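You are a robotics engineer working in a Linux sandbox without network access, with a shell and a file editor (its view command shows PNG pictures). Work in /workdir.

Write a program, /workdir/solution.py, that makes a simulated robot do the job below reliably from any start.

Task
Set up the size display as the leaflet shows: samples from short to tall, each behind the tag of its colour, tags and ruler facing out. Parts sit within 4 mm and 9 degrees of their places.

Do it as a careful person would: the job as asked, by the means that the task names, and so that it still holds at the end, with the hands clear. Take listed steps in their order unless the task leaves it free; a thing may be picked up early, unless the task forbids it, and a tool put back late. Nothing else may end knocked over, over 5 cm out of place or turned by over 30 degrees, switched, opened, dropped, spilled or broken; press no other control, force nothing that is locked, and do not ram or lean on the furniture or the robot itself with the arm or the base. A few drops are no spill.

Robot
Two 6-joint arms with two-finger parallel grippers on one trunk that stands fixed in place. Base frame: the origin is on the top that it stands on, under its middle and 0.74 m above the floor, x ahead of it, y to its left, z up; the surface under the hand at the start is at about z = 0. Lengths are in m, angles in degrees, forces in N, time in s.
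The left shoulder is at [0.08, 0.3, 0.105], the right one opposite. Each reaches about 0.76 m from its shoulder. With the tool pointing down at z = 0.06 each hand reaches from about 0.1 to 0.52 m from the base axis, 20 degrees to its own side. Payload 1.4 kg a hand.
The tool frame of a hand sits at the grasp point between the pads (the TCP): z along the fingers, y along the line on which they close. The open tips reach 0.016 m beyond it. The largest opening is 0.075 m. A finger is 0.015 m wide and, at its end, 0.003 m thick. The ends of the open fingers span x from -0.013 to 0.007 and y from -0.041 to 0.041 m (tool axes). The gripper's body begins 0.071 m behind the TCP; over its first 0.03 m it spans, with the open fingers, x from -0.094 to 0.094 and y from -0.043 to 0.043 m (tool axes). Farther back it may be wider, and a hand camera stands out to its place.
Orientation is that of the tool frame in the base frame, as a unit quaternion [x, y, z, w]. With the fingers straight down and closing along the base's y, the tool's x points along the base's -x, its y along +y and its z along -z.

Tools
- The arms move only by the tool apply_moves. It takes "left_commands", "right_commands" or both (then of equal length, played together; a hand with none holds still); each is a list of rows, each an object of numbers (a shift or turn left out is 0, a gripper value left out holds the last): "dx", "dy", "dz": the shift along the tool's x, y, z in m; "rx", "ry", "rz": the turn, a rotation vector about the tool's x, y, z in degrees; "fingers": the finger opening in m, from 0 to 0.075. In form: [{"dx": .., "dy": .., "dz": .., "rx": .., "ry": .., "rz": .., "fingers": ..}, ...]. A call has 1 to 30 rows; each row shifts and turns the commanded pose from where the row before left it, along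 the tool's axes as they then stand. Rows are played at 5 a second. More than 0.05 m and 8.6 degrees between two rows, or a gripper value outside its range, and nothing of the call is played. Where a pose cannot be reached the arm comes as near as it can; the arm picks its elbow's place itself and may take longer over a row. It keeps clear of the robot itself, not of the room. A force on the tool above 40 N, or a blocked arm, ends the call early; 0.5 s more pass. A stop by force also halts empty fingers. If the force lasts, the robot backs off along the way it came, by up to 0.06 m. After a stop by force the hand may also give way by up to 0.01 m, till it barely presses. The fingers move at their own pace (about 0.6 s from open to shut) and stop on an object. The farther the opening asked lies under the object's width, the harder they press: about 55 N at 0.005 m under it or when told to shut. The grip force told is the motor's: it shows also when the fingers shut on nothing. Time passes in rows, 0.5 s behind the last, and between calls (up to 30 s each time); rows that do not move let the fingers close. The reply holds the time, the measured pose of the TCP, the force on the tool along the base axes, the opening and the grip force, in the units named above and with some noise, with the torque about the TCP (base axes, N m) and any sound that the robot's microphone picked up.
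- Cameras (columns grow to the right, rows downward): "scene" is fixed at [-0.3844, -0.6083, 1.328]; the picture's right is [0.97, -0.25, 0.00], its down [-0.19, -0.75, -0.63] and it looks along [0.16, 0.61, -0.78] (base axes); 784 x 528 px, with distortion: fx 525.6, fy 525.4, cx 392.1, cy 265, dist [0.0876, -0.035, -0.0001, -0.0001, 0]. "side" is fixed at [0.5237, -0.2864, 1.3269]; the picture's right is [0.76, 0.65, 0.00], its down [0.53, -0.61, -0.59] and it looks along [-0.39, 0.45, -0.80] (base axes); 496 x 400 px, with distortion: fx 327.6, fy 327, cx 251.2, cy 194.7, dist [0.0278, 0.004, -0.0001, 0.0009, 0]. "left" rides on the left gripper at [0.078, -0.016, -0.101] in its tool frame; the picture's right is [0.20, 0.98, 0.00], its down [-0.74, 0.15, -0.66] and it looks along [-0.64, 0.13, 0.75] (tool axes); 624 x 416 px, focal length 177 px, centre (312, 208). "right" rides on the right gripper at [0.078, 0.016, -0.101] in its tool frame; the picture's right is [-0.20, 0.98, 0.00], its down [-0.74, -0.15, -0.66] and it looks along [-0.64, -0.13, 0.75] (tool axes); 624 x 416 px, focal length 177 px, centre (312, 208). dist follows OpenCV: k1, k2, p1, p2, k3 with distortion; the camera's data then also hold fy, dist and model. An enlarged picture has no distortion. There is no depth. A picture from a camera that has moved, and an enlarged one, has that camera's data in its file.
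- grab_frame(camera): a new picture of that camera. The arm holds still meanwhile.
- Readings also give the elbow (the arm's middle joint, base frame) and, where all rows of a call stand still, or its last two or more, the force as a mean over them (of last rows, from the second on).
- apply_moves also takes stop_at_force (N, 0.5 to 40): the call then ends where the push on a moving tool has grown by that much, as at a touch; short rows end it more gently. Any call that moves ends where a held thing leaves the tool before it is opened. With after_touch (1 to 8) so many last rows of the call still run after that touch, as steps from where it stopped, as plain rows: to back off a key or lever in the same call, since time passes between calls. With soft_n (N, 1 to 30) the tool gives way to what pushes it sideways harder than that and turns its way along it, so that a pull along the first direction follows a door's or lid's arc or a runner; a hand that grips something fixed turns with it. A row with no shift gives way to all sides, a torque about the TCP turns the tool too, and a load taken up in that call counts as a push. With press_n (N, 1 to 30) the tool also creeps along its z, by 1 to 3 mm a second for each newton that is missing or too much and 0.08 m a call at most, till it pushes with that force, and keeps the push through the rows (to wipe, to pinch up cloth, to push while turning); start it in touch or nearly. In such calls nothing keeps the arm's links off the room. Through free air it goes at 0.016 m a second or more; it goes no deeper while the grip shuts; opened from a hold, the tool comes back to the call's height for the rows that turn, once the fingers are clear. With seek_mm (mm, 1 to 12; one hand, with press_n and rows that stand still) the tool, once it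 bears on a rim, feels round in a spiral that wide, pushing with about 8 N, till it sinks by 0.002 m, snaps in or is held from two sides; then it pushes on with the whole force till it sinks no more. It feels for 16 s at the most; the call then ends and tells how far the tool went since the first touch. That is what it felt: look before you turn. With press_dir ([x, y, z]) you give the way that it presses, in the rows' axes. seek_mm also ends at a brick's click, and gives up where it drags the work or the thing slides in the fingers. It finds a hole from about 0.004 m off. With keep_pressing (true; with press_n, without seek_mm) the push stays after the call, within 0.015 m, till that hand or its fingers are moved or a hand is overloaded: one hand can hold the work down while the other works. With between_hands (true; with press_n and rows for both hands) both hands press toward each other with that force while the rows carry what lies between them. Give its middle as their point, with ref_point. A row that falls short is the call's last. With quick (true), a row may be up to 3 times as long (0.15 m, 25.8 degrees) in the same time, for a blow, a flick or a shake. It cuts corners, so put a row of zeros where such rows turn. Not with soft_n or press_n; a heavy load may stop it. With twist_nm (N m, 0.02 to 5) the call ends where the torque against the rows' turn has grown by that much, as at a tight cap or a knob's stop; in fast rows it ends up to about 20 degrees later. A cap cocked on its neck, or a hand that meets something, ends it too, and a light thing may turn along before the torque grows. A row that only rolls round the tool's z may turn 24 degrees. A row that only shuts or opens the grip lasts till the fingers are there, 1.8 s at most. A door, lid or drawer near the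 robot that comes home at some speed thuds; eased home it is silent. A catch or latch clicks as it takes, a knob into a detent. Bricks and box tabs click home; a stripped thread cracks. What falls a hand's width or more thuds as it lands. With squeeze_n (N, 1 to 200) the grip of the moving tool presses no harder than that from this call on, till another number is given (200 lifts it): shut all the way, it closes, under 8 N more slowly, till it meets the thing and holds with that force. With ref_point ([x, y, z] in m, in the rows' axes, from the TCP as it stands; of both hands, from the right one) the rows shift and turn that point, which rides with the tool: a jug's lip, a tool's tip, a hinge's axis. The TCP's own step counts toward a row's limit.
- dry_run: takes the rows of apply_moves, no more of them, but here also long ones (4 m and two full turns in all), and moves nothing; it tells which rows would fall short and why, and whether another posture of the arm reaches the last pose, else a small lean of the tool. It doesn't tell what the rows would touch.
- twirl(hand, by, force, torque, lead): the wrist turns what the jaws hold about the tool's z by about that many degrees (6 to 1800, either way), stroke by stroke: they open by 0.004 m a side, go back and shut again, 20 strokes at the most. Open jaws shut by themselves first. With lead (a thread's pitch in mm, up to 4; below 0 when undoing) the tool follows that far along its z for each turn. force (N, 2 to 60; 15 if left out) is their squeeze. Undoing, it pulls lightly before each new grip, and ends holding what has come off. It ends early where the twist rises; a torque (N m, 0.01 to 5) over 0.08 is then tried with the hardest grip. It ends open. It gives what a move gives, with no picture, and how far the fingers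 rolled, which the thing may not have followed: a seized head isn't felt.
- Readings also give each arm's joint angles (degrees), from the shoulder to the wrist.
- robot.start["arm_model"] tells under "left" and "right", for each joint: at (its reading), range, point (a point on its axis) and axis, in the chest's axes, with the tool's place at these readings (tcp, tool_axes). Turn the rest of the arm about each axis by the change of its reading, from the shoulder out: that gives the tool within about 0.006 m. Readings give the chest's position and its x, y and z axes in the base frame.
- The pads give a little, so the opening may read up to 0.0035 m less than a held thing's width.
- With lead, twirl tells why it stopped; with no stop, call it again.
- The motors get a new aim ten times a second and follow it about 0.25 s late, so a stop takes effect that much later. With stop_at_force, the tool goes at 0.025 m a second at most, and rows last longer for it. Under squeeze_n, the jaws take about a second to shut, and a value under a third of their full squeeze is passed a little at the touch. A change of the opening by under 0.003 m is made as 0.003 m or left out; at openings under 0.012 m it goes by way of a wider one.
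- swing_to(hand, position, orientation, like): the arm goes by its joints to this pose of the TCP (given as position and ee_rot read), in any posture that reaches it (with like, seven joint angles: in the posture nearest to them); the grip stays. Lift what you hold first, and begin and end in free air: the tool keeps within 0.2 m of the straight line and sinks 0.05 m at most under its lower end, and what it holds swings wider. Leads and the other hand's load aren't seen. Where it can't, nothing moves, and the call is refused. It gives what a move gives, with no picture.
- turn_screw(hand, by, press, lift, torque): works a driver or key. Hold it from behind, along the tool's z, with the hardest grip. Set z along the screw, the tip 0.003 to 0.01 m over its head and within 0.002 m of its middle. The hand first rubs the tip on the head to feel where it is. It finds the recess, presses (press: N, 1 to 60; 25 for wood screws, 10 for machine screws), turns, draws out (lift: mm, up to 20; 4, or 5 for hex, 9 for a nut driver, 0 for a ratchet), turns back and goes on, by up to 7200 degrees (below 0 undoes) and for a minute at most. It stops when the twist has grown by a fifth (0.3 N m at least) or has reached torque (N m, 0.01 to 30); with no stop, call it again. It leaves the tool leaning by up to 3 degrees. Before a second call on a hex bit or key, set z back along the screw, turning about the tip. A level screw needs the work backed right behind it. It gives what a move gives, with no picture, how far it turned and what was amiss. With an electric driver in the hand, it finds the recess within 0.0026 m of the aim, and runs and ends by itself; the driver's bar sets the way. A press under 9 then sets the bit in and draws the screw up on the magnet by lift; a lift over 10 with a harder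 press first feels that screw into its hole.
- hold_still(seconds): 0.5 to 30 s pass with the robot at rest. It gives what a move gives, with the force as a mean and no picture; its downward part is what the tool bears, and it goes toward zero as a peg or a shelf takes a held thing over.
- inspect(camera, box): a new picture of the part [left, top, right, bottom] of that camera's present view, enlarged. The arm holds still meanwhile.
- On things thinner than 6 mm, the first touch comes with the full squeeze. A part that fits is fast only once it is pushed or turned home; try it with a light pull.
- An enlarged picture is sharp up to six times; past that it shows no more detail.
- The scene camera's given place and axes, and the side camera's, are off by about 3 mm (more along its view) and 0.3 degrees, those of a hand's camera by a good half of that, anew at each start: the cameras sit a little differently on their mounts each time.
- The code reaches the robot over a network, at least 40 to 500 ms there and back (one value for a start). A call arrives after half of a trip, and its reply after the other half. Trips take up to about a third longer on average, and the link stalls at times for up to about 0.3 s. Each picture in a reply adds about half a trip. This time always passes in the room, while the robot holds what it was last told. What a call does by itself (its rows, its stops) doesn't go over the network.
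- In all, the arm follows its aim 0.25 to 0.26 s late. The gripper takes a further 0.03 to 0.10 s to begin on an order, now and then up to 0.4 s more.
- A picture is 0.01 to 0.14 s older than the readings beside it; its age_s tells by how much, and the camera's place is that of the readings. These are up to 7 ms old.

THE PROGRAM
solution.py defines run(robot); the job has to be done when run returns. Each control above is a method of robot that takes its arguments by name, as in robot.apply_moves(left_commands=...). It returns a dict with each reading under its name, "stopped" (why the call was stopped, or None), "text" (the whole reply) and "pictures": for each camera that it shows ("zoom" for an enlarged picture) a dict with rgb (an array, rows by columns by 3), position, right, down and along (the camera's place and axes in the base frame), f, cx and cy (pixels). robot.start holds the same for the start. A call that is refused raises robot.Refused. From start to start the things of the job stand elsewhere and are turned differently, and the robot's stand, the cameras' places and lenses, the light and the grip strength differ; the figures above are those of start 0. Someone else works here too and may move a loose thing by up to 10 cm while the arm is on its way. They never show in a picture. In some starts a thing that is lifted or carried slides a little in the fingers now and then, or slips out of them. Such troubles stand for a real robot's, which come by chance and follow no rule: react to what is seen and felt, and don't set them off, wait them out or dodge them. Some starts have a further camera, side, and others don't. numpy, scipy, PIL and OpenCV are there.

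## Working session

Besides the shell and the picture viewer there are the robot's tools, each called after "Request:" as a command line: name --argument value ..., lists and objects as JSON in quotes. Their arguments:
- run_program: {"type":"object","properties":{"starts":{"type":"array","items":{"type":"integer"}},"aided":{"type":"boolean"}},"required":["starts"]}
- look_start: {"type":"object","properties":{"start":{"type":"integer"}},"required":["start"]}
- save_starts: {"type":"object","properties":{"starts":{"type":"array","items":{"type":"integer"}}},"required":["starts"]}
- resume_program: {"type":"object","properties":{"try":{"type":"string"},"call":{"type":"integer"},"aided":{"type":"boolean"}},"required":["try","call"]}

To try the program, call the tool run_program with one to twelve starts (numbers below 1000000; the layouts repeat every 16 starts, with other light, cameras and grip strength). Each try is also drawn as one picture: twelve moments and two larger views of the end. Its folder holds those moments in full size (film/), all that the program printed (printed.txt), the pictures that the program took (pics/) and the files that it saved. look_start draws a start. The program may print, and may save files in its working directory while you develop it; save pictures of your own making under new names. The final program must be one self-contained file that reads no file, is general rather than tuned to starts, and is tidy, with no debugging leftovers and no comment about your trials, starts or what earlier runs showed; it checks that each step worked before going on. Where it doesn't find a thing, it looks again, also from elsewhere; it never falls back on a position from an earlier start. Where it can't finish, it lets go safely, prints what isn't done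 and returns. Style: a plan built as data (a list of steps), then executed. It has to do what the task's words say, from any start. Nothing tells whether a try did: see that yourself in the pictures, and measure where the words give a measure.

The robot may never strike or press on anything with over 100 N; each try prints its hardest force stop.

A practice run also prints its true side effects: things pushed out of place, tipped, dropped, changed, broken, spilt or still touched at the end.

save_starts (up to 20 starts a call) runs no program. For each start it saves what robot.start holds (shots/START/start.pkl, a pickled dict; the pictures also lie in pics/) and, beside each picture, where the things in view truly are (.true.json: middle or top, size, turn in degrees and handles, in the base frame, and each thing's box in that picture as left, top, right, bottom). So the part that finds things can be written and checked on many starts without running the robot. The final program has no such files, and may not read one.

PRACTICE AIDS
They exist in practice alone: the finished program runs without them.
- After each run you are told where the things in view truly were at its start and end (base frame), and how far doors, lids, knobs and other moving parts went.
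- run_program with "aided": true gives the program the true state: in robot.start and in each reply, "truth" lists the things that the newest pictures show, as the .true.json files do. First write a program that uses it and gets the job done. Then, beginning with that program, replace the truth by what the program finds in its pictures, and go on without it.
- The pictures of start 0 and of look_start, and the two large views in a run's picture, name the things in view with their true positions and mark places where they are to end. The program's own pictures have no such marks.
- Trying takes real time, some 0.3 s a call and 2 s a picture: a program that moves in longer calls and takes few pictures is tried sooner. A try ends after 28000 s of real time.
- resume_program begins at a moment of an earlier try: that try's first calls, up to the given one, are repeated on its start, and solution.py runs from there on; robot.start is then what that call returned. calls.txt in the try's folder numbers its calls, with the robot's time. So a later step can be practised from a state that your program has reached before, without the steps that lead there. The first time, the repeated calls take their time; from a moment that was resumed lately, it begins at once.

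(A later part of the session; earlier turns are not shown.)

View /workdir/runs/002_start1/pics/000_scene.png

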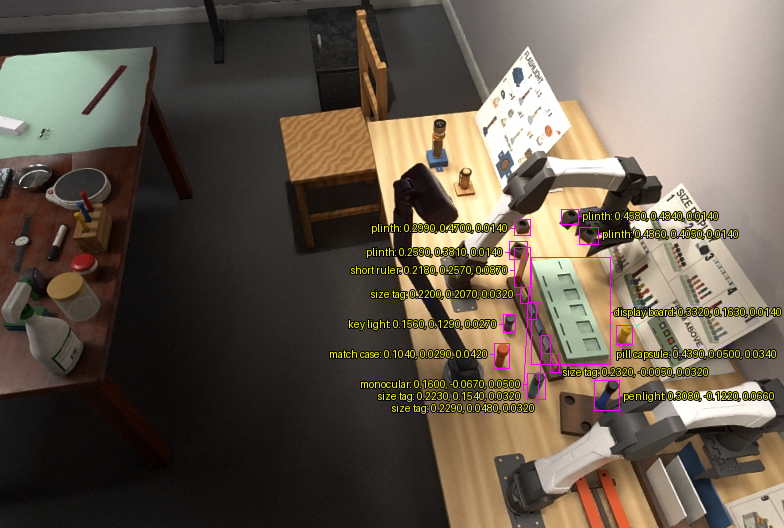

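```bash
cd /workdir; cat > solution.py <<'E'
import numpy as np
from PIL import Image
def run(robot):
    print(robot.start.keys()); print([a for a in dir(robot) if not a.startswith('_')])
    for i,(c,b) in enumerate([('scene',[580,160,750,350]),('scene',[590,170,690,270]),('scene',[620,230,740,340]),('scene',[480,220,620,330]),('scene',[490,300,630,430]),('side',[280,270,400,390]),('side',[200,210,330,360]),('left',[0,200,350,416])]):
        r=robot.inspect(camera=c,box=b)
        print(r['text']); print({k:(v if k!='rgb' else v.shape) for k,v in r['pictures']['zoom'].items()})
    r=robot.grab_frame(camera='left'); print(r['text'], r.keys(), r['pictures'].keys())
    r=robot.apply_moves(left_commands=[{'dz':-0.03}]*3); print(r['text'], r.keys(), r['pictures'].keys())
    print(robot.dry_run(left_commands=[{'dz':-0.3}]*3))
    print(robot.hold_still(seconds=1))
E
python3 - <<'E'
import json,glob
for s in range(16):
    T={}
    for f in sorted(glob.glob(f'/workdir/shots/{s}/pics/*.true.json')):
        for t in json.load(open(f))['things']:
            T[(t['name'],tuple(t['centre']))]=t
    print('--- start',s)
    for k in sorted(T): 
        t=T[k]; print('  ',t['name'],t['centre'],t['size'],t['yaw'],t['tilt'],t['foot_top_z'],{a:b for a,b in t.items() if a not in('name','centre','size','yaw','tilt','foot_top_z','box')})
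E
```

```text
--- start 0
   display board [0.307, 0.172, 0.014] [0.32, 0.11, 0.028] -88.0 0 [0.0, 0.028] {}
   key light [0.228, -0.188, 0.027] [0.026, 0.026, 0.054] 173.0 0 [0.0, 0.054] {}
   match case [0.144, -0.083, 0.042] [0.029, 0.029, 0.083] 52.0 0 [0.0, 0.083] {}
   monocular [0.096, 0.068, 0.05] [0.026, 0.026, 0.099] -26.0 0 [0.0, 0.099] {}
   penlight [0.321, -0.04, 0.066] [0.024, 0.024, 0.122] -91.0 0 [0.005, 0.127] {}
   pill capsule [0.407, 0.087, 0.034] [0.024, 0.024, 0.068] 175.0 0 [0.0, 0.068] {}
   plinth [0.12, 0.539, 0.014] [0.036, 0.036, 0.028] -10.0 0 [0.0, 0.028] {}
   plinth [0.123, 0.42, 0.014] [0.036, 0.036, 0.028] 108.0 0 [0.0, 0.028] {}
   plinth [0.222, 0.436, 0.014] [0.036, 0.036, 0.028] -36.0 0 [0.0, 0.028] {}
   plinth [0.382, 0.455, 0.014] [0.036, 0.036, 0.028] 6.0 0 [0.0, 0.028] {}
   plinth [0.42, 0.171, 0.014] [0.036, 0.036, 0.028] -148.0 0 [0.0, 0.028] {}
   short ruler [0.207, 0.309, 0.087] [0.028, 0.003, 0.165] -90.0 1 [0.004, 0.169] {}
   size tag [0.206, 0.206, 0.032] [0.036, 0.004, 0.04] -90.0 0 [0.012, 0.052] {}
   size tag [0.206, 0.259, 0.032] [0.036, 0.004, 0.04] -90.0 0 [0.012, 0.052] {}
   size tag [0.207, 0.047, 0.032] [0.036, 0.004, 0.04] -90.0 0 [0.012, 0.052] {}
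   size tag [0.207, 0.1, 0.032] [0.036, 0.004, 0.04] -90.0 0 [0.012, 0.052] {}
--- start 1
   display board [0.332, 0.163, 0.014] [0.32, 0.11, 0.028] -92.0 0 [0.0, 0.028] {}
   key light [0.156, 0.129, 0.027] [0.026, 0.026, 0.054] -115.0 0 [0.0, 0.054] {}
   match case [0.104, 0.029, 0.042] [0.029, 0.029, 0.083] 151.0 0 [0.0, 0.083] {}
   monocular [0.16, -0.067, 0.05] [0.026, 0.026, 0.099] -153.0 0 [0.0, 0.099] {}
   penlight [0.308, -0.122, 0.066] [0.024, 0.024, 0.122] -108.0 0 [0.005, 0.127] {}
   pill capsule [0.439, 0.05, 0.034] [0.024, 0.024, 0.068] 150.0 0 [0.0, 0.068] {}
   plinth [0.201, 0.477, 0.014] [0.036, 0.036, 0.028] 88.0 0 [0.0, 0.028] {}
   plinth [0.259, 0.381, 0.014] [0.036, 0.036, 0.028] -133.0 0 [0.0, 0.028] {}
   plinth [0.299, 0.47, 0.014] [0.036, 0.036, 0.028] 0.0 0 [0.0, 0.028] {}
   plinth [0.458, 0.484, 0.014] [0.036, 0.036, 0.028] -67.0 0 [0.0, 0.028] {}
   plinth [0.486, 0.405, 0.014] [0.036, 0.036, 0.028] -150.0 0 [0.0, 0.028] {}
   short ruler [0.218, 0.257, 0.087] [0.028, 0.003, 0.165] -87.0 1 [0.004, 0.169] {}
   size tag [0.22, 0.207, 0.032] [0.036, 0.004, 0.04] -87.0 0 [0.012, 0.052] {}
   size tag [0.223, 0.154, 0.032] [0.036, 0.004, 0.04] -87.0 0 [0.012, 0.052] {}
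   size tag [0.229, 0.048, 0.032] [0.036, 0.004, 0.04] -87.0 0 [0.012, 0.052] {}
   size tag [0.232, -0.005, 0.032] [0.036, 0.004, 0.04] -87.0 0 [0.012, 0.052] {}
--- start 2
   display board [0.374, 0.176, 0.014] [0.32, 0.11, 0.028] 87.0 0 [0.0, 0.028] {}
   key light [0.477, 0.031, 0.027] [0.026, 0.026, 0.054] -130.0 0 [0.0, 0.054] {}
   match case [0.197, -0.068, 0.042] [0.029, 0.029, 0.083] 7.0 0 [0.0, 0.083] {}
   monocular [0.503, -0.108, 0.05] [0.026, 0.026, 0.099] -122.0 0 [0.0, 0.099] {}
   penlight [0.355, -0.045, 0.066] [0.024, 0.024, 0.122] -90.0 0 [0.005, 0.127] {}
   pill capsule [0.178, 0.064, 0.034] [0.024, 0.024, 0.068] 22.0 0 [0.0, 0.068] {}
   plinth [0.152, 0.174, 0.014] [0.036, 0.036, 0.028] 48.0 0 [0.0, 0.028] {}
   plinth [0.238, 0.405, 0.014] [0.036, 0.036, 0.028] -54.0 0 [0.0, 0.028] {}
   plinth [0.329, 0.488, 0.014] [0.036, 0.036, 0.028] 97.0 0 [0.0, 0.028] {}
   plinth [0.418, 0.46, 0.014] [0.036, 0.036, 0.028] 125.0 0 [0.0, 0.028] {}
   plinth [0.569, 0.477, 0.014] [0.036, 0.036, 0.028] -90.0 0 [0.0, 0.028] {}
   short ruler [0.257, 0.329, 0.087] [0.028, 0.003, 0.165] -88.0 2 [0.004, 0.169] {}
   size tag [0.256, 0.279, 0.032] [0.036, 0.004, 0.04] -88.0 0 [0.012, 0.052] {}
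   size tag [0.258, 0.226, 0.032] [0.036, 0.004, 0.04] -88.0 0 [0.012, 0.052] {}
   size tag [0.263, 0.12, 0.032] [0.036, 0.004, 0.04] -88.0 0 [0.012, 0.052] {}
   size tag [0.265, 0.068, 0.032] [0.036, 0.004, 0.04] -88.0 0 [0.012, 0.052] {}
--- start 3
   display board [0.342, 0.284, 0.014] [0.32, 0.11, 0.028] 83.0 0 [0.0, 0.028] {}
   key light [0.223, -0.098, 0.027] [0.026, 0.026, 0.054] -168.0 0 [0.0, 0.054] {}
   match case [0.235, 0.111, 0.042] [0.029, 0.029, 0.083] -3.0 0 [0.0, 0.083] {}
   monocular [0.112, -0.054, 0.05] [0.026, 0.026, 0.099] -123.0 0 [0.0, 0.099] {}
   penlight [0.251, 0.018, 0.066] [0.024, 0.024, 0.122] -90.0 0 [0.005, 0.127] {}
   pill capsule [0.23, 0.178, 0.034] [0.024, 0.024, 0.068] -25.0 0 [0.0, 0.068] {}
   plinth [-0.022, 0.228, 0.014] [0.036, 0.036, 0.028] -86.0 0 [0.0, 0.028] {}
   plinth [0.049, 0.455, 0.014] [0.036, 0.036, 0.028] -159.0 0 [0.0, 0.028] {}
   plinth [0.134, 0.511, 0.014] [0.036, 0.036, 0.028] -149.0 0 [0.0, 0.028] {}
   plinth [0.312, 0.488, 0.014] [0.036, 0.036, 0.028] -6.0 0 [0.0, 0.028] {}
   plinth [0.447, 0.491, 0.014] [0.036, 0.036, 0.028] 22.0 0 [0.0, 0.028] {}
   size tag [0.155, 0.309, 0.032] [0.036, 0.004, 0.04] -85.0 0 [0.012, 0.052] {}
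   size tag [0.16, 0.256, 0.032] [0.036, 0.004, 0.04] -85.0 0 [0.012, 0.052] {}
   size tag [0.164, 0.203, 0.032] [0.036, 0.004, 0.04] -85.0 0 [0.012, 0.052] {}
   size tag [0.168, 0.15, 0.032] [0.036, 0.004, 0.04] -85.0 0 [0.012, 0.052] {}
   size tag [0.173, 0.097, 0.032] [0.036, 0.004, 0.04] -85.0 0 [0.012, 0.052] {}
--- start 4
   display board [0.375, 0.28, 0.014] [0.32, 0.11, 0.028] -91.0 0 [0.0, 0.028] {}
   key light [0.366, -0.066, 0.027] [0.026, 0.026, 0.054] 58.0 0 [0.0, 0.054] {}
   match case [0.133, 0.232, 0.042] [0.029, 0.029, 0.083] 118.0 0 [0.0, 0.083] {}
   monocular [0.295, -0.083, 0.05] [0.026, 0.026, 0.099] -75.0 0 [0.0, 0.099] {}
   penlight [0.328, 0.064, 0.066] [0.024, 0.024, 0.122] -81.0 0 [0.005, 0.127] {}
   pill capsule [0.092, 0.107, 0.034] [0.024, 0.024, 0.068] 40.0 0 [0.0, 0.068] {}
   plinth [0.189, 0.666, 0.014] [0.036, 0.036, 0.028] -58.0 0 [0.0, 0.028] {}
   plinth [0.339, 0.585, 0.014] [0.036, 0.036, 0.028] 21.0 0 [0.0, 0.028] {}
   plinth [0.438, 0.592, 0.014] [0.036, 0.036, 0.028] 155.0 0 [0.0, 0.028] {}
   plinth [0.463, 0.701, 0.014] [0.036, 0.036, 0.028] -8.0 0 [0.0, 0.028] {}
   plinth [0.477, 0.511, 0.014] [0.036, 0.036, 0.028] -129.0 0 [0.0, 0.028] {}
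   short ruler [0.24, 0.423, 0.087] [0.028, 0.003, 0.165] -88.0 1 [0.004, 0.169] {}
   size tag [0.24, 0.373, 0.032] [0.036, 0.004, 0.04] -88.0 0 [0.012, 0.052] {}
   size tag [0.242, 0.32, 0.032] [0.036, 0.004, 0.04] -88.0 0 [0.012, 0.052] {}
   size tag [0.245, 0.214, 0.032] [0.036, 0.004, 0.04] -88.0 0 [0.012, 0.052] {}
   size tag [0.246, 0.161, 0.032] [0.036, 0.004, 0.04] -88.0 0 [0.012, 0.052] {}
--- start 5
   display board [0.33, 0.04, 0.014] [0.32, 0.11, 0.028] -83.0 0 [0.0, 0.028] {}
   key light [0.157, -0.172, 0.027] [0.026, 0.026, 0.054] -156.0 0 [0.0, 0.054] {}
   match case [0.087, -0.04, 0.042] [0.029, 0.029, 0.083] 68.0 0 [0.0, 0.083] {}
   monocular [0.116, -0.112, 0.05] [0.026, 0.026, 0.099] -30.0 0 [0.0, 0.099] {}
   penlight [0.305, -0.195, 0.066] [0.024, 0.024, 0.122] -90.0 0 [0.005, 0.127] {}
   pill capsule [0.454, -0.284, 0.034] [0.024, 0.024, 0.068] 127.0 0 [0.0, 0.068] {}
   plinth [0.114, 0.141, 0.014] [0.036, 0.036, 0.028] 172.0 0 [0.0, 0.028] {}
   plinth [0.15, 0.364, 0.014] [0.036, 0.036, 0.028] 26.0 0 [0.0, 0.028] {}
   plinth [0.338, 0.366, 0.014] [0.036, 0.036, 0.028] 39.0 0 [0.0, 0.028] {}
   plinth [0.349, 0.26, 0.014] [0.036, 0.036, 0.028] -37.0 0 [0.0, 0.028] {}
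   plinth [0.42, 0.285, 0.014] [0.036, 0.036, 0.028] 80.0 0 [0.0, 0.028] {}
   short ruler [0.207, 0.165, 0.087] [0.028, 0.003, 0.165] -90.0 1 [0.004, 0.169] {}
   size tag [0.205, -0.097, 0.032] [0.036, 0.004, 0.04] -90.0 0 [0.012, 0.052] {}
   size tag [0.205, -0.044, 0.032] [0.036, 0.004, 0.04] -90.0 0 [0.012, 0.052] {}
   size tag [0.205, 0.062, 0.032] [0.036, 0.004, 0.04] -90.0 0 [0.012, 0.052] {}
   size tag [0.205, 0.115, 0.032] [0.036, 0.004, 0.04] -90.0 0 [0.012, 0.052] {}
--- start 6
   display board [0.44, 0.294, 0.014] [0.32, 0.11, 0.028] -99.0 0 [0.0, 0.028] {}
   key light [0.305, -0.073, 0.027] [0.026, 0.026, 0.054] 106.0 0 [0.0, 0.054] {}
   match case [0.229, 0.161, 0.042] [0.029, 0.029, 0.083] 37.0 0 [0.0, 0.083] {}
   monocular [0.095, 0.084, 0.05] [0.026, 0.026, 0.099] 61.0 0 [0.0, 0.099] {}
   penlight [0.34, 0.054, 0.066] [0.024, 0.024, 0.122] -87.0 0 [0.005, 0.127] {}
   pill capsule [0.486, -0.031, 0.034] [0.024, 0.024, 0.068] 30.0 0 [0.0, 0.068] {}
   plinth [0.088, 0.453, 0.014] [0.036, 0.036, 0.028] 157.0 0 [0.0, 0.028] {}
   plinth [0.275, 0.694, 0.014] [0.036, 0.036, 0.028] -135.0 0 [0.0, 0.028] {}
   plinth [0.349, 0.605, 0.014] [0.036, 0.036, 0.028] -159.0 0 [0.0, 0.028] {}
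   plinth [0.373, 0.53, 0.014] [0.036, 0.036, 0.028] 1.0 0 [0.0, 0.028] {}
   plinth [0.559, 0.563, 0.014] [0.036, 0.036, 0.028] -91.0 0 [0.0, 0.028] {}
   short ruler [0.312, 0.39, 0.087] [0.028, 0.003, 0.165] -88.0 1 [0.004, 0.169] {}
   size tag [0.311, 0.34, 0.032] [0.036, 0.004, 0.04] -88.0 0 [0.012, 0.052] {}
   size tag [0.313, 0.287, 0.032] [0.036, 0.004, 0.04] -88.0 0 [0.012, 0.052] {}
   size tag [0.316, 0.181, 0.032] [0.036, 0.004, 0.04] -88.0 0 [0.012, 0.052] {}
   size tag [0.317, 0.128, 0.032] [0.036, 0.004, 0.04] -88.0 0 [0.012, 0.052] {}
--- start 7
   display board [0.417, 0.235, 0.014] [0.32, 0.11, 0.028] -81.0 0 [0.0, 0.028] {}
   key light [0.424, -0.145, 0.027] [0.026, 0.026, 0.054] 138.0 0 [0.0, 0.054] {}
   match case [0.23, -0.082, 0.042] [0.029, 0.029, 0.083] -48.0 0 [0.0, 0.083] {}
   monocular [0.166, 0.011, 0.05] [0.026, 0.026, 0.099] -43.0 0 [0.0, 0.099] {}
   penlight [0.389, -0.012, 0.066] [0.024, 0.024, 0.122] -80.0 0 [0.005, 0.127] {}
   pill capsule [0.136, 0.191, 0.034] [0.024, 0.024, 0.068] -112.0 0 [0.0, 0.068] {}
   plinth [0.146, 0.406, 0.014] [0.036, 0.036, 0.028] 130.0 0 [0.0, 0.028] {}
   plinth [0.168, 0.265, 0.014] [0.036, 0.036, 0.028] 152.0 0 [0.0, 0.028] {}
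   plinth [0.386, 0.515, 0.014] [0.036, 0.036, 0.028] 80.0 0 [0.0, 0.028] {}
   plinth [0.448, 0.567, 0.014] [0.036, 0.036, 0.028] 175.0 0 [0.0, 0.028] {}
   plinth [0.55, 0.461, 0.014] [0.036, 0.036, 0.028] 101.0 0 [0.0, 0.028] {}
   short ruler [0.234, 0.416, 0.087] [0.028, 0.003, 0.165] -77.0 1 [0.004, 0.169] {}
   size tag [0.244, 0.367, 0.032] [0.036, 0.004, 0.04] -77.0 0 [0.012, 0.052] {}
   size tag [0.256, 0.316, 0.032] [0.036, 0.004, 0.04] -77.0 0 [0.012, 0.052] {}
   size tag [0.281, 0.213, 0.032] [0.036, 0.004, 0.04] -77.0 0 [0.012, 0.052] {}
   size tag [0.293, 0.161, 0.032] [0.036, 0.004, 0.04] -77.0 0 [0.012, 0.052] {}
--- start 8
   display board [0.458, 0.353, 0.014] [0.32, 0.11, 0.028] 87.0 0 [0.0, 0.028] {}
   match case [0.32, 0.38, 0.042] [0.029, 0.029, 0.083] 100.0 0 [0.0, 0.083] {}
   monocular [0.185, 0.141, 0.05] [0.026, 0.026, 0.099] -122.0 0 [0.0, 0.099] {}
   penlight [0.352, 0.145, 0.066] [0.024, 0.024, 0.122] -92.0 0 [0.005, 0.127] {}
   pill capsule [0.503, 0.044, 0.034] [0.024, 0.024, 0.068] -57.0 0 [0.0, 0.068] {}
   plinth [0.129, 0.409, 0.014] [0.036, 0.036, 0.028] -72.0 0 [0.0, 0.028] {}
   plinth [0.204, 0.577, 0.014] [0.036, 0.036, 0.028] 21.0 0 [0.0, 0.028] {}
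   plinth [0.283, 0.671, 0.014] [0.036, 0.036, 0.028] 145.0 0 [0.0, 0.028] {}
   plinth [0.378, 0.801, 0.014] [0.036, 0.036, 0.028] -116.0 0 [0.0, 0.028] {}
   plinth [0.418, 0.603, 0.014] [0.036, 0.036, 0.028] 145.0 0 [0.0, 0.028] {}
   short ruler [0.236, 0.507, 0.087] [0.028, 0.003, 0.165] -87.0 1 [0.004, 0.169] {}
   size tag [0.237, 0.457, 0.032] [0.036, 0.004, 0.04] -87.0 0 [0.012, 0.052] {}
   size tag [0.24, 0.404, 0.032] [0.036, 0.004, 0.04] -87.0 0 [0.012, 0.052] {}
   size tag [0.242, 0.351, 0.032] [0.036, 0.004, 0.04] -87.0 0 [0.012, 0.052] {}
   size tag [0.245, 0.298, 0.032] [0.036, 0.004, 0.04] -87.0 0 [0.012, 0.052] {}
   size tag [0.247, 0.245, 0.032] [0.036, 0.004, 0.04] -87.0 0 [0.012, 0.052] {}
--- start 9
   display board [0.4, 0.33, 0.014] [0.32, 0.11, 0.028] -90.0 0 [0.0, 0.028] {}
   key light [0.483, 0.003, 0.027] [0.026, 0.026, 0.054] 6.0 0 [0.0, 0.054] {}
   match case [0.465, 0.084, 0.042] [0.029, 0.029, 0.083] -130.0 0 [0.0, 0.083] {}
   monocular [0.493, 0.263, 0.05] [0.026, 0.026, 0.099] 32.0 0 [0.0, 0.099] {}
   penlight [0.318, 0.106, 0.066] [0.024, 0.024, 0.122] -80.0 0 [0.005, 0.127] {}
   pill capsule [0.313, -0.032, 0.034] [0.024, 0.024, 0.068] 72.0 0 [0.0, 0.068] {}
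   plinth [0.188, 0.614, 0.014] [0.036, 0.036, 0.028] -133.0 0 [0.0, 0.028] {}
   plinth [0.2, 0.321, 0.014] [0.036, 0.036, 0.028] 125.0 0 [0.0, 0.028] {}
   plinth [0.365, 0.654, 0.014] [0.036, 0.036, 0.028] -171.0 0 [0.0, 0.028] {}
   plinth [0.41, 0.561, 0.014] [0.036, 0.036, 0.028] -94.0 0 [0.0, 0.028] {}
   plinth [0.483, 0.555, 0.014] [0.036, 0.036, 0.028] 19.0 0 [0.0, 0.028] {}
   short ruler [0.271, 0.538, 0.087] [0.028, 0.003, 0.165] -85.0 1 [0.004, 0.169] {}
   size tag [0.274, 0.488, 0.032] [0.036, 0.004, 0.04] -85.0 0 [0.012, 0.052] {}
   size tag [0.279, 0.436, 0.032] [0.036, 0.004, 0.04] -85.0 0 [0.012, 0.052] {}
   size tag [0.289, 0.33, 0.032] [0.036, 0.004, 0.04] -85.0 0 [0.012, 0.052] {}
   size tag [0.294, 0.277, 0.032] [0.036, 0.004, 0.04] -85.0 0 [0.012, 0.052] {}
--- start 10
   display board [0.394, 0.352, 0.014] [0.32, 0.11, 0.028] -99.0 0 [0.0, 0.028] {}
   key light [0.386, -0.005, 0.027] [0.026, 0.026, 0.054] -176.0 0 [0.0, 0.054] {}
   match case [0.128, 0.128, 0.042] [0.029, 0.029, 0.083] 39.0 0 [0.0, 0.083] {}
   monocular [0.572, 0.074, 0.05] [0.026, 0.026, 0.099] -140.0 0 [0.0, 0.099] {}
   penlight [0.355, 0.105, 0.066] [0.024, 0.024, 0.122] -90.0 0 [0.005, 0.127] {}
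   pill capsule [0.495, 0.101, 0.034] [0.024, 0.024, 0.068] 130.0 0 [0.0, 0.068] {}
   plinth [0.108, 0.547, 0.014] [0.036, 0.036, 0.028] 51.0 0 [0.0, 0.028] {}
   plinth [0.157, 0.246, 0.014] [0.036, 0.036, 0.028] -63.0 0 [0.0, 0.028] {}
   plinth [0.171, 0.434, 0.014] [0.036, 0.036, 0.028] 102.0 0 [0.0, 0.028] {}
   plinth [0.285, 0.65, 0.014] [0.036, 0.036, 0.028] -75.0 0 [0.0, 0.028] {}
   plinth [0.368, 0.621, 0.014] [0.036, 0.036, 0.028] 21.0 0 [0.0, 0.028] {}
   short ruler [0.257, 0.465, 0.087] [0.028, 0.003, 0.165] -90.0 1 [0.004, 0.169] {}
   size tag [0.255, 0.203, 0.032] [0.036, 0.004, 0.04] -90.0 0 [0.012, 0.052] {}
   size tag [0.255, 0.256, 0.032] [0.036, 0.004, 0.04] -90.0 0 [0.012, 0.052] {}
   size tag [0.255, 0.362, 0.032] [0.036, 0.004, 0.04] -90.0 0 [0.012, 0.052] {}
   size tag [0.255, 0.415, 0.032] [0.036, 0.004, 0.04] -90.0 0 [0.012, 0.052] {}
--- start 11
   display board [0.364, 0.0, 0.014] [0.32, 0.11, 0.028] -93.0 0 [0.0, 0.028] {}
   key light [0.256, -0.376, 0.027] [0.026, 0.026, 0.054] 38.0 0 [0.0, 0.054] {}
   match case [0.144, -0.067, 0.042] [0.029, 0.029, 0.083] -97.0 0 [0.0, 0.083] {}
   monocular [0.143, -0.177, 0.05] [0.026, 0.026, 0.099] -109.0 0 [0.0, 0.099] {}
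   penlight [0.355, -0.245, 0.066] [0.024, 0.024, 0.122] -90.0 0 [0.005, 0.127] {}
   pill capsule [0.469, -0.294, 0.034] [0.024, 0.024, 0.068] 166.0 0 [0.0, 0.068] {}
   plinth [0.141, 0.009, 0.014] [0.036, 0.036, 0.028] 127.0 0 [0.0, 0.028] {}
   plinth [0.213, 0.318, 0.014] [0.036, 0.036, 0.028] -86.0 0 [0.0, 0.028] {}
   plinth [0.414, 0.258, 0.014] [0.036, 0.036, 0.028] -98.0 0 [0.0, 0.028] {}
   plinth [0.48, -0.031, 0.014] [0.036, 0.036, 0.028] -85.0 0 [0.0, 0.028] {}
   plinth [0.512, 0.307, 0.014] [0.036, 0.036, 0.028] 142.0 0 [0.0, 0.028] {}
   short ruler [0.24, 0.141, 0.087] [0.028, 0.003, 0.165] -92.0 1 [0.004, 0.169] {}
   size tag [0.231, -0.12, 0.032] [0.036, 0.004, 0.04] -92.0 0 [0.012, 0.052] {}
   size tag [0.233, -0.067, 0.032] [0.036, 0.004, 0.04] -92.0 0 [0.012, 0.052] {}
   size tag [0.236, 0.039, 0.032] [0.036, 0.004, 0.04] -92.0 0 [0.012, 0.052] {}
   size tag [0.237, 0.091, 0.032] [0.036, 0.004, 0.04] -92.0 0 [0.012, 0.052] {}
--- start 12
   display board [0.33, 0.052, 0.014] [0.32, 0.11, 0.028] -83.0 0 [0.0, 0.028] {}
   key light [0.496, -0.254, 0.027] [0.026, 0.026, 0.054] 88.0 0 [0.0, 0.054] {}
   match case [0.087, -0.055, 0.042] [0.029, 0.029, 0.083] -2.0 0 [0.0, 0.083] {}
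   monocular [0.173, -0.207, 0.05] [0.026, 0.026, 0.099] 13.0 0 [0.0, 0.099] {}
   penlight [0.305, -0.195, 0.066] [0.024, 0.024, 0.122] -90.0 0 [0.005, 0.127] {}
   pill capsule [0.142, -0.065, 0.034] [0.024, 0.024, 0.068] 112.0 0 [0.0, 0.068] {}
   plinth [0.091, 0.067, 0.014] [0.036, 0.036, 0.028] 64.0 0 [0.0, 0.028] {}
   plinth [0.156, 0.294, 0.014] [0.036, 0.036, 0.028] 72.0 0 [0.0, 0.028] {}
   plinth [0.282, 0.415, 0.014] [0.036, 0.036, 0.028] 13.0 0 [0.0, 0.028] {}
   plinth [0.318, 0.31, 0.014] [0.036, 0.036, 0.028] -147.0 0 [0.0, 0.028] {}
   plinth [0.458, 0.277, 0.014] [0.036, 0.036, 0.028] -162.0 0 [0.0, 0.028] {}
   short ruler [0.209, 0.182, 0.087] [0.028, 0.003, 0.165] -90.0 1 [0.004, 0.169] {}
   size tag [0.207, -0.08, 0.032] [0.036, 0.004, 0.04] -90.0 0 [0.012, 0.052] {}
   size tag [0.207, -0.027, 0.032] [0.036, 0.004, 0.04] -90.0 0 [0.012, 0.052] {}
   size tag [0.207, 0.079, 0.032] [0.036, 0.004, 0.04] -90.0 0 [0.012, 0.052] {}
   size tag [0.207, 0.132, 0.032] [0.036, 0.004, 0.04] -90.0 0 [0.012, 0.052] {}
--- start 13
   display board [0.411, 0.255, 0.014] [0.32, 0.11, 0.028] -92.0 0 [0.0, 0.028] {}
   key light [0.272, -0.066, 0.027] [0.026, 0.026, 0.054] -146.0 0 [0.0, 0.054] {}
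   match case [0.191, 0.177, 0.042] [0.029, 0.029, 0.083] 142.0 0 [0.0, 0.083] {}
   monocular [0.28, 0.087, 0.05] [0.026, 0.026, 0.099] 76.0 0 [0.0, 0.099] {}
   penlight [0.355, 0.055, 0.066] [0.024, 0.024, 0.122] -90.0 0 [0.005, 0.127] {}
   pill capsule [0.315, 0.295, 0.034] [0.024, 0.024, 0.068] 74.0 0 [0.0, 0.068] {}
   plinth [0.186, 0.394, 0.014] [0.036, 0.036, 0.028] -20.0 0 [0.0, 0.028] {}
   plinth [0.212, 0.507, 0.014] [0.036, 0.036, 0.028] 20.0 0 [0.0, 0.028] {}
   plinth [0.333, 0.628, 0.014] [0.036, 0.036, 0.028] 71.0 0 [0.0, 0.028] {}
   plinth [0.387, 0.541, 0.014] [0.036, 0.036, 0.028] 50.0 0 [0.0, 0.028] {}
   plinth [0.4, 0.458, 0.014] [0.036, 0.036, 0.028] 146.0 0 [0.0, 0.028] {}
   short ruler [0.257, 0.415, 0.087] [0.028, 0.003, 0.165] -90.0 1 [0.004, 0.169] {}
   size tag [0.255, 0.153, 0.032] [0.036, 0.004, 0.04] -90.0 0 [0.012, 0.052] {}
   size tag [0.255, 0.206, 0.032] [0.036, 0.004, 0.04] -90.0 0 [0.012, 0.052] {}
   size tag [0.255, 0.312, 0.032] [0.036, 0.004, 0.04] -90.0 0 [0.012, 0.052] {}
   size tag [0.255, 0.365, 0.032] [0.036, 0.004, 0.04] -90.0 0 [0.012, 0.052] {}
--- start 14
   display board [0.36, 0.296, 0.014] [0.32, 0.11, 0.028] -85.0 0 [0.0, 0.028] {}
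   key light [0.156, 0.222, 0.027] [0.026, 0.026, 0.054] 148.0 0 [0.0, 0.054] {}
   match case [0.474, 0.367, 0.042] [0.029, 0.029, 0.083] 48.0 0 [0.0, 0.083] {}
   monocular [0.196, 0.075, 0.05] [0.026, 0.026, 0.099] 116.0 0 [0.0, 0.099] {}
   penlight [0.412, 0.033, 0.066] [0.024, 0.024, 0.122] -86.0 0 [0.005, 0.127] {}
   pill capsule [0.183, 0.026, 0.034] [0.024, 0.024, 0.068] -115.0 0 [0.0, 0.068] {}
   plinth [0.14, 0.408, 0.014] [0.036, 0.036, 0.028] -23.0 0 [0.0, 0.028] {}
   plinth [0.26, 0.631, 0.014] [0.036, 0.036, 0.028] -115.0 0 [0.0, 0.028] {}
   plinth [0.321, 0.57, 0.014] [0.036, 0.036, 0.028] -180.0 0 [0.0, 0.028] {}
   plinth [0.365, 0.506, 0.014] [0.036, 0.036, 0.028] 174.0 0 [0.0, 0.028] {}
   plinth [0.54, 0.607, 0.014] [0.036, 0.036, 0.028] 46.0 0 [0.0, 0.028] {}
   short ruler [0.235, 0.406, 0.087] [0.028, 0.003, 0.165] -86.0 1 [0.004, 0.169] {}
   size tag [0.237, 0.356, 0.032] [0.036, 0.004, 0.04] -86.0 0 [0.012, 0.052] {}
   size tag [0.241, 0.303, 0.032] [0.036, 0.004, 0.04] -86.0 0 [0.012, 0.052] {}
   size tag [0.249, 0.197, 0.032] [0.036, 0.004, 0.04] -86.0 0 [0.012, 0.052] {}
   size tag [0.253, 0.145, 0.032] [0.036, 0.004, 0.04] -86.0 0 [0.012, 0.052] {}
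--- start 15
   display board [0.43, 0.299, 0.014] [0.32, 0.11, 0.028] -83.0 0 [0.0, 0.028] {}
   key light [0.492, 0.042, 0.027] [0.026, 0.026, 0.054] -46.0 0 [0.0, 0.054] {}
   match case [0.149, 0.125, 0.042] [0.029, 0.029, 0.083] 35.0 0 [0.0, 0.083] {}
   monocular [0.317, 0.216, 0.05] [0.026, 0.026, 0.099] 174.0 0 [0.0, 0.099] {}
   penlight [0.352, 0.069, 0.066] [0.024, 0.024, 0.122] -97.0 0 [0.005, 0.127] {}
   pill capsule [0.396, -0.057, 0.034] [0.024, 0.024, 0.068] 125.0 0 [0.0, 0.068] {}
   plinth [0.13, 0.425, 0.014] [0.036, 0.036, 0.028] 93.0 0 [0.0, 0.028] {}
   plinth [0.181, 0.582, 0.014] [0.036, 0.036, 0.028] 13.0 0 [0.0, 0.028] {}
   plinth [0.258, 0.58, 0.014] [0.036, 0.036, 0.028] 87.0 0 [0.0, 0.028] {}
   plinth [0.319, 0.351, 0.014] [0.036, 0.036, 0.028] -179.0 0 [0.0, 0.028] {}
   plinth [0.344, 0.57, 0.014] [0.036, 0.036, 0.028] -113.0 0 [0.0, 0.028] {}
   short ruler [0.256, 0.497, 0.087] [0.028, 0.003, 0.165] -89.0 1 [0.004, 0.169] {}
   size tag [0.255, 0.447, 0.032] [0.036, 0.004, 0.04] -89.0 0 [0.012, 0.052] {}
   size tag [0.256, 0.394, 0.032] [0.036, 0.004, 0.04] -89.0 0 [0.012, 0.052] {}
   size tag [0.257, 0.288, 0.032] [0.036, 0.004, 0.04] -89.0 0 [0.012, 0.052] {}
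   size tag [0.258, 0.235, 0.032] [0.036, 0.004, 0.04] -89.0 0 [0.012, 0.052] {}
```

Request:
run_program --starts '[0]' --aided true

```text
start 0: the program ran to its end; ended at 4 s after 12 calls; force stops 0; side effects: none; picture: runs/003_start0/film.png
truly, at the start (base frame, m): display board middle [0.307, 0.172, 0.014], turned -88.0 degrees; short ruler middle [0.207, 0.309, 0.087], turned -90.0 degrees; plinth middle [0.12, 0.539, 0.014], turned -10.0 degrees; key light middle [0.228, -0.188, 0.027], turned 173.0 degrees; size tag middle [0.207, 0.1, 0.032], turned -90.0 degrees; plinth middle [0.123, 0.42, 0.014], turned 108.0 degrees; pill capsule middle [0.407, 0.087, 0.034], turned 175.0 degrees; size tag middle [0.206, 0.259, 0.032], turned -90.0 degrees; plinth middle [0.382, 0.455, 0.014], turned 6.0 degrees; match case middle [0.144, -0.083, 0.042], turned 52.0 degrees; size tag middle [0.207, 0.047, 0.032], turned -90.0 degrees; plinth middle [0.42, 0.171, 0.014], turned -148.0 degrees; monocular middle [0.096, 0.068, 0.05], turned -26.0 degrees; size tag middle [0.206, 0.206, 0.032], turned -90.0 degrees; plinth middle [0.222, 0.436, 0.014], turned -36.0 degrees; penlight middle [0.321, -0.04, 0.066], turned -91.0 degrees
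truly, at the end (base frame, m): display board middle [0.307, 0.172, 0.014], turned -88.0 degrees; short ruler middle [0.207, 0.309, 0.087], turned -90.0 degrees; plinth middle [0.12, 0.539, 0.014], turned -10.0 degrees; key light middle [0.228, -0.188, 0.027], turned 173.0 degrees; size tag middle [0.207, 0.1, 0.032], turned -90.0 degrees; plinth middle [0.123, 0.42, 0.014], turned 108.0 degrees; pill capsule middle [0.407, 0.087, 0.034], turned 175.0 degrees; size tag middle [0.206, 0.259, 0.032], turned -90.0 degrees; plinth middle [0.382, 0.455, 0.014], turned 6.0 degrees; match case middle [0.144, -0.083, 0.042], turned 52.0 degrees; size tag middle [0.207, 0.047, 0.032], turned -90.0 degrees; plinth middle [0.42, 0.171, 0.014], turned -148.0 degrees; monocular middle [0.096, 0.068, 0.05], turned -26.0 degrees; size tag middle [0.206, 0.206, 0.032], turned -90.0 degrees; plinth middle [0.222, 0.436, 0.014], turned -36.0 degrees; penlight middle [0.321, -0.04, 0.066], turned -91.0 degrees
749, 'right_grasp_force': 0.1, 'right_joint angles': [0.5, 25.4, 0.0, 72.6, 82.5, 89.3, 0.6], 'right_elbow': [0.193, -0.299, 0.3431], 'chest position': [0.0, -0.0001, 0.1049], 'chest axes': [[1.0, 0.0, 0.0], [0.0, 1.0, 0.0], [0.0, 0.0, 1.0]], 'truth': [{'name': 'display board', 'centre': [0.307, 0.172, 0.014], 'size': [0.32, 0.11, 0.028], 'yaw': -88.0, 'tilt': 0, 'foot_top_z': [0.0, 0.028]}, {'name': 'short ruler', 'centre': [0.207, 0.309, 0.087], 'size': [0.028, 0.003, 0.165], 'yaw': -90.0, 'tilt': 1, 'foot_top_z': [0.004, 0.169]}, {'name': 'plinth', 'centre': [0.12, 0.539, 0.014], 'size': [0.036, 0.036, 0.028], 'yaw': -10.0, 'tilt': 0, 'foot_top_z': [0.0, 0.028]}, {'name': 'key light', 'centre': [0.228, -0.188, 0.027], 'size': [0.026, 0.026, 0.054], 'yaw': 173.0, 'tilt': 0, 'foot_top_z':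 [0.0, 0.054]}, {'name': 'size tag', 'centre': [0.207, 0.1, 0.032], 'size': [0.036, 0.004, 0.04], 'yaw': -90.0, 'tilt': 0, 'foot_top_z': [0.012, 0.052]}, {'name': 'plinth', 'centre': [0.123, 0.42, 0.014], 'size': [0.036, 0.036, 0.028], 'yaw': 108.0, 'tilt': 0, 'foot_top_z': [0.0, 0.028]}, {'name': 'pill capsule', 'centre': [0.407, 0.087, 0.034], 'size': [0.024, 0.024, 0.068], 'yaw': 175.0, 'tilt': 0, 'foot_top_z': [0.0, 0.068]}, {'name': 'size tag', 'centre': [0.206, 0.259, 0.032], 'size': [0.036, 0.004, 0.04], 'yaw': -90.0, 'tilt': 0, 'foot_top_z': [0.012, 0.052]}, {'name': 'plinth', 'centre': [0.382, 0.455, 0.014], 'size': [0.036, 0.036, 0.028], 'yaw': 6.0, 'tilt': 0, 'foot_top_z': [0.0, 0.028]}, {'name': 'match case', 'centre': [0.144, -0.083, 0.042], 'size': [0.029, 0.029, 0.083], 'yaw': 52.0, 'tilt': 0, 'foot_top_z': [0.0, 0.083]}, {'name': 'size tag', 'centre': [0.207, 0.047, 0.032], 'size': [0.036, 0.004, 0.04], 'yaw': -90.0, 'tilt': 0, 'foot_top_z': [0.012, 0.052]}, {'name': 'plinth', 'centre': [0.42, 0.171, 0.014], 'size': [0.036, 0.036, 0.028], 'yaw': -148.0, 'tilt': 0, 'foot_top_z': [0.0, 0.028]}, {'name': 'monocular', 'centre': [0.096, 0.068, 0.05], 'size': [0.026, 0.026, 0.099], 'yaw': -26.0, 'tilt': 0, 'foot_top_z': [0.0, 0.099]}, {'name': 'size tag', 'centre': [0.206, 0.206, 0.032], 'size': [0.036, 0.004, 0.04], 'yaw': -90.0, 'tilt': 0, 'foot_top_z': [0.012, 0.052]}, {'name': 'plinth', 'centre': [0.222, 0.436, 0.014], 'size': [0.036, 0.036, 0.028], 'yaw': -36.0, 'tilt': 0, 'foot_top_z': [0.0, 0.028]}, {'name': 'penlight', 'centre': [0.321, -0.04, 0.066], 'size': [0.024, 0.024, 0.122], 'yaw': -91.0, 'tilt': 0, 'foot_top_z': [0.005, 0.127]}], 'pictures': {}}
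```

```bash
cd /workdir; ls -R runs/003_start0; cut -c1-600 runs/003_start0/printed.txt | grep -v '^left_\|^right_\|^chest' | head -80; cat runs/003_start0/calls.txt
```

```text
runs/003_start0:
calls.txt
film
film.png
pics
printed.txt
solution.py

runs/003_start0/film:
00_0s.png
01_0s.png
02_0s.png
03_0s.png
04_0s.png
05_0s.png
06_4s.png
07_4s.png
08_4s.png
09_4s.png
10_4s.png
11_4s.png

runs/003_start0/pics:
000_left.json
000_left.png
000_right.json
000_right.png
000_scene.json
000_scene.png
000_side.json
000_side.png
001_zoom.json
001_zoom.png
002_zoom.json
002_zoom.png
003_zoom.json
003_zoom.png
004_zoom.json
004_zoom.png
005_zoom.json
005_zoom.png
006_zoom.json
006_zoom.png
007_zoom.json
007_zoom.png
008_zoom.json
008_zoom.png
009_left.json
009_left.png
dict_keys(['stopped', 'text', 'clock', 'left_position', 'left_ee_rot', 'left_ft_force', 'left_wrist_torque', 'left_width', 'left_grasp_force', 'left_joint angles', 'left_elbow', 'right_position', 'right_ee_rot', 'right_ft_force', 'right_wrist_torque', 'right_width', 'right_grasp_force', 'right_joint angles', 'right_elbow', 'chest position', 'chest axes', 'truth', 'pictures', 'arm_model'])
['Refused', 'start']
2.81 times; it has an f, cx and cy of its own
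{'position': array([-0.3844, -0.6083,  1.328 ]), 'right': array([ 0.9685, -0.2489,  0.    ]), 'down': array([-0.1937, -0.7537, -0.628 ]), 'along': array([ 0.1563,  0.6083, -0.7782]), 'f': 1475.6, 'cx': -307.6, 'cy': 290.8, 'age_s': 0.096, 'rgb': (527, 784, 3)}
5.34 times; it has an f, cx and cy of its own
{'position': array([-0.3844, -0.6083,  1.328 ]), 'right': array([ 0.9685, -0.2489,  0.    ]), 'down': array([-0.1937, -0.7537, -0.628 ]), 'along': array([ 0.1563,  0.6083, -0.7782]), 'f': 2806.0, 'cx': -906.4, 'cy': 500.5, 'age_s': 0.097, 'rgb': (527, 784, 3)}
4.86 times; it has an f, cx and cy of its own
{'position': array([-0.3844, -0.6083,  1.328 ]), 'right': array([ 0.9685, -0.2489,  0.    ]), 'down': array([-0.1937, -0.7537, -0.628 ]), 'along': array([ 0.1563,  0.6083, -0.7782]), 'f': 2556.4, 'cx': -975.0, 'cy': 167.7, 'age_s': 0.1, 'rgb': (527, 784, 3)}
4.81 times; it has an f, cx and cy of its own
{'position': array([-0.3844, -0.6083,  1.328 ]), 'right': array([ 0.9685, -0.2489,  0.    ]), 'down': array([-0.1937, -0.7537, -0.628 ]), 'along': array([ 0.1563,  0.6083, -0.7782]), 'f': 2526.6, 'cx': -358.3, 'cy': 215.5, 'age_s': 0.101, 'rgb': (527, 784, 3)}
4.09 times; it has an f, cx and cy of its own
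{'position': array([-0.3844, -0.6083,  1.328 ]), 'right': array([ 0.9685, -0.2489,  0.    ]), 'down': array([-0.1937, -0.7537, -0.628 ]), 'along': array([ 0.1563,  0.6083, -0.7782]), 'f': 2150.1, 'cx': -285.1, 'cy': -141.2, 'age_s': 0.081, 'rgb': (527, 784, 3)}
3.32 times; it has an f, cx and cy of its own
{'position': array([ 0.5237, -0.2864,  1.3269]), 'right': array([0.7569, 0.6536, 0.    ]), 'down': array([ 0.5255, -0.6086, -0.5945]), 'along': array([-0.3886,  0.45  , -0.8041]), 'f': 1087.4, 'cx': -44.1, 'cy': -248.7, 'age_s': 0.086, 'rgb': (394, 496, 3)}
2.64 times; it has an f, cx and cy of its own
{'position': array([ 0.5237, -0.2864,  1.3269]), 'right': array([0.7569, 0.6536, 0.    ]), 'down': array([ 0.5255, -0.6086, -0.5945]), 'along': array([-0.3886,  0.45  , -0.8041]), 'f': 866.3, 'cx': 211.7, 'cy': -40.6, 'age_s': 0.076, 'rgb': (394, 496, 3)}
1.78 times; it has an f, cx and cy of its own
{'position': array([0.2281, 0.2819, 0.232 ]), 'right': array([-0.1865,  0.9824, -0.0106]), 'down': array([0.7442, 0.1483, 0.6513]), 'along': array([ 0.6415,  0.1135, -0.7587]), 'f': 315.6, 'cx': 556.3, 'cy': 45.2, 'age_s': 0.091, 'rgb': (416, 624, 3)}
taken dict_keys(['stopped', 'text', 'taken', 'truth', 'pictures']) dict_keys(['left'])
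clock: 2.7
left hand out of reach, approached as far as the arm can: row 2 (row 2: joint 4 at its end (1 is at the shoulder); short by 0.013 m and 0.0 degrees)
left joints allow a turn about the tool's z of: [120.0, -120.0]
{'stopped': None, 'text': 'left hand would fall short: row 1, 2, 3 (row 1: joint 4 at its end (1 is at the shoulder); short by 0.3 m and 0.0 degrees; no clear posture reaches the last pose from here)', 'left hand would fall short': 'row 1, 2, 3 (row 1: joint 4 at its end (1 is at the shoulder); short by 0.3 m and 0.0 degrees; no clear posture reaches the last pose from here)', 'truth': [{'name': 'display board', 'centre': [0.307, 0.172, 0.014], 'size': [0.32, 0.11, 0.028], 'yaw': -88.0, 'tilt': 0, 'foot_top_z': [0.0, 0.028]}, {'name': 'short ruler', 'centre': [0.207, 0.309, 0.087], 'size': [0.
{'stopped': None, 'text': 'clock: 4.4\nleft_position: [0.3057, 0.2961, 0.1768]\nleft_ee_rot: [0.007, 1.0, -0.006, 0.003]\nleft_ft_force: [-3.4, 0.3, -1.4]\nleft_mean force: [-2.22, -0.3, -1.33]\nleft_wrist_torque: [-0.02, -0.04, -0.02]\nleft_width: 0.0749\nleft_grasp_force: 0.0\nleft_joint angles: [0.5, 4.6, 0.0, 87.9, 87.2, 89.3, -0.3]\nleft_elbow: [0.1012, 0.3, 0.368]\nright_position: [0.3982, -0.2945, 0.1287]\nright_ee_rot: [0.001, 1.0, 0.006, -0.005]\nright_ft_force: [-0.3, -0.6, 0.3]\nright_mean force: [0.18, 0.28, 0.05]\nright_wrist_torque: [-0.03, 0.02, -0.02]\nright_width: 0.0749\nrigh
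1 0.1 s inspect
2 0.3 s inspect
3 0.5 s inspect
4 0.7 s inspect
5 0.8 s inspect
6 1.1 s inspect
7 1.2 s inspect
8 1.4 s inspect
9 1.6 s grab_frame
10 2.7 s apply_moves
11 2.8 s dry_run
12 4.4 s hold_still
```

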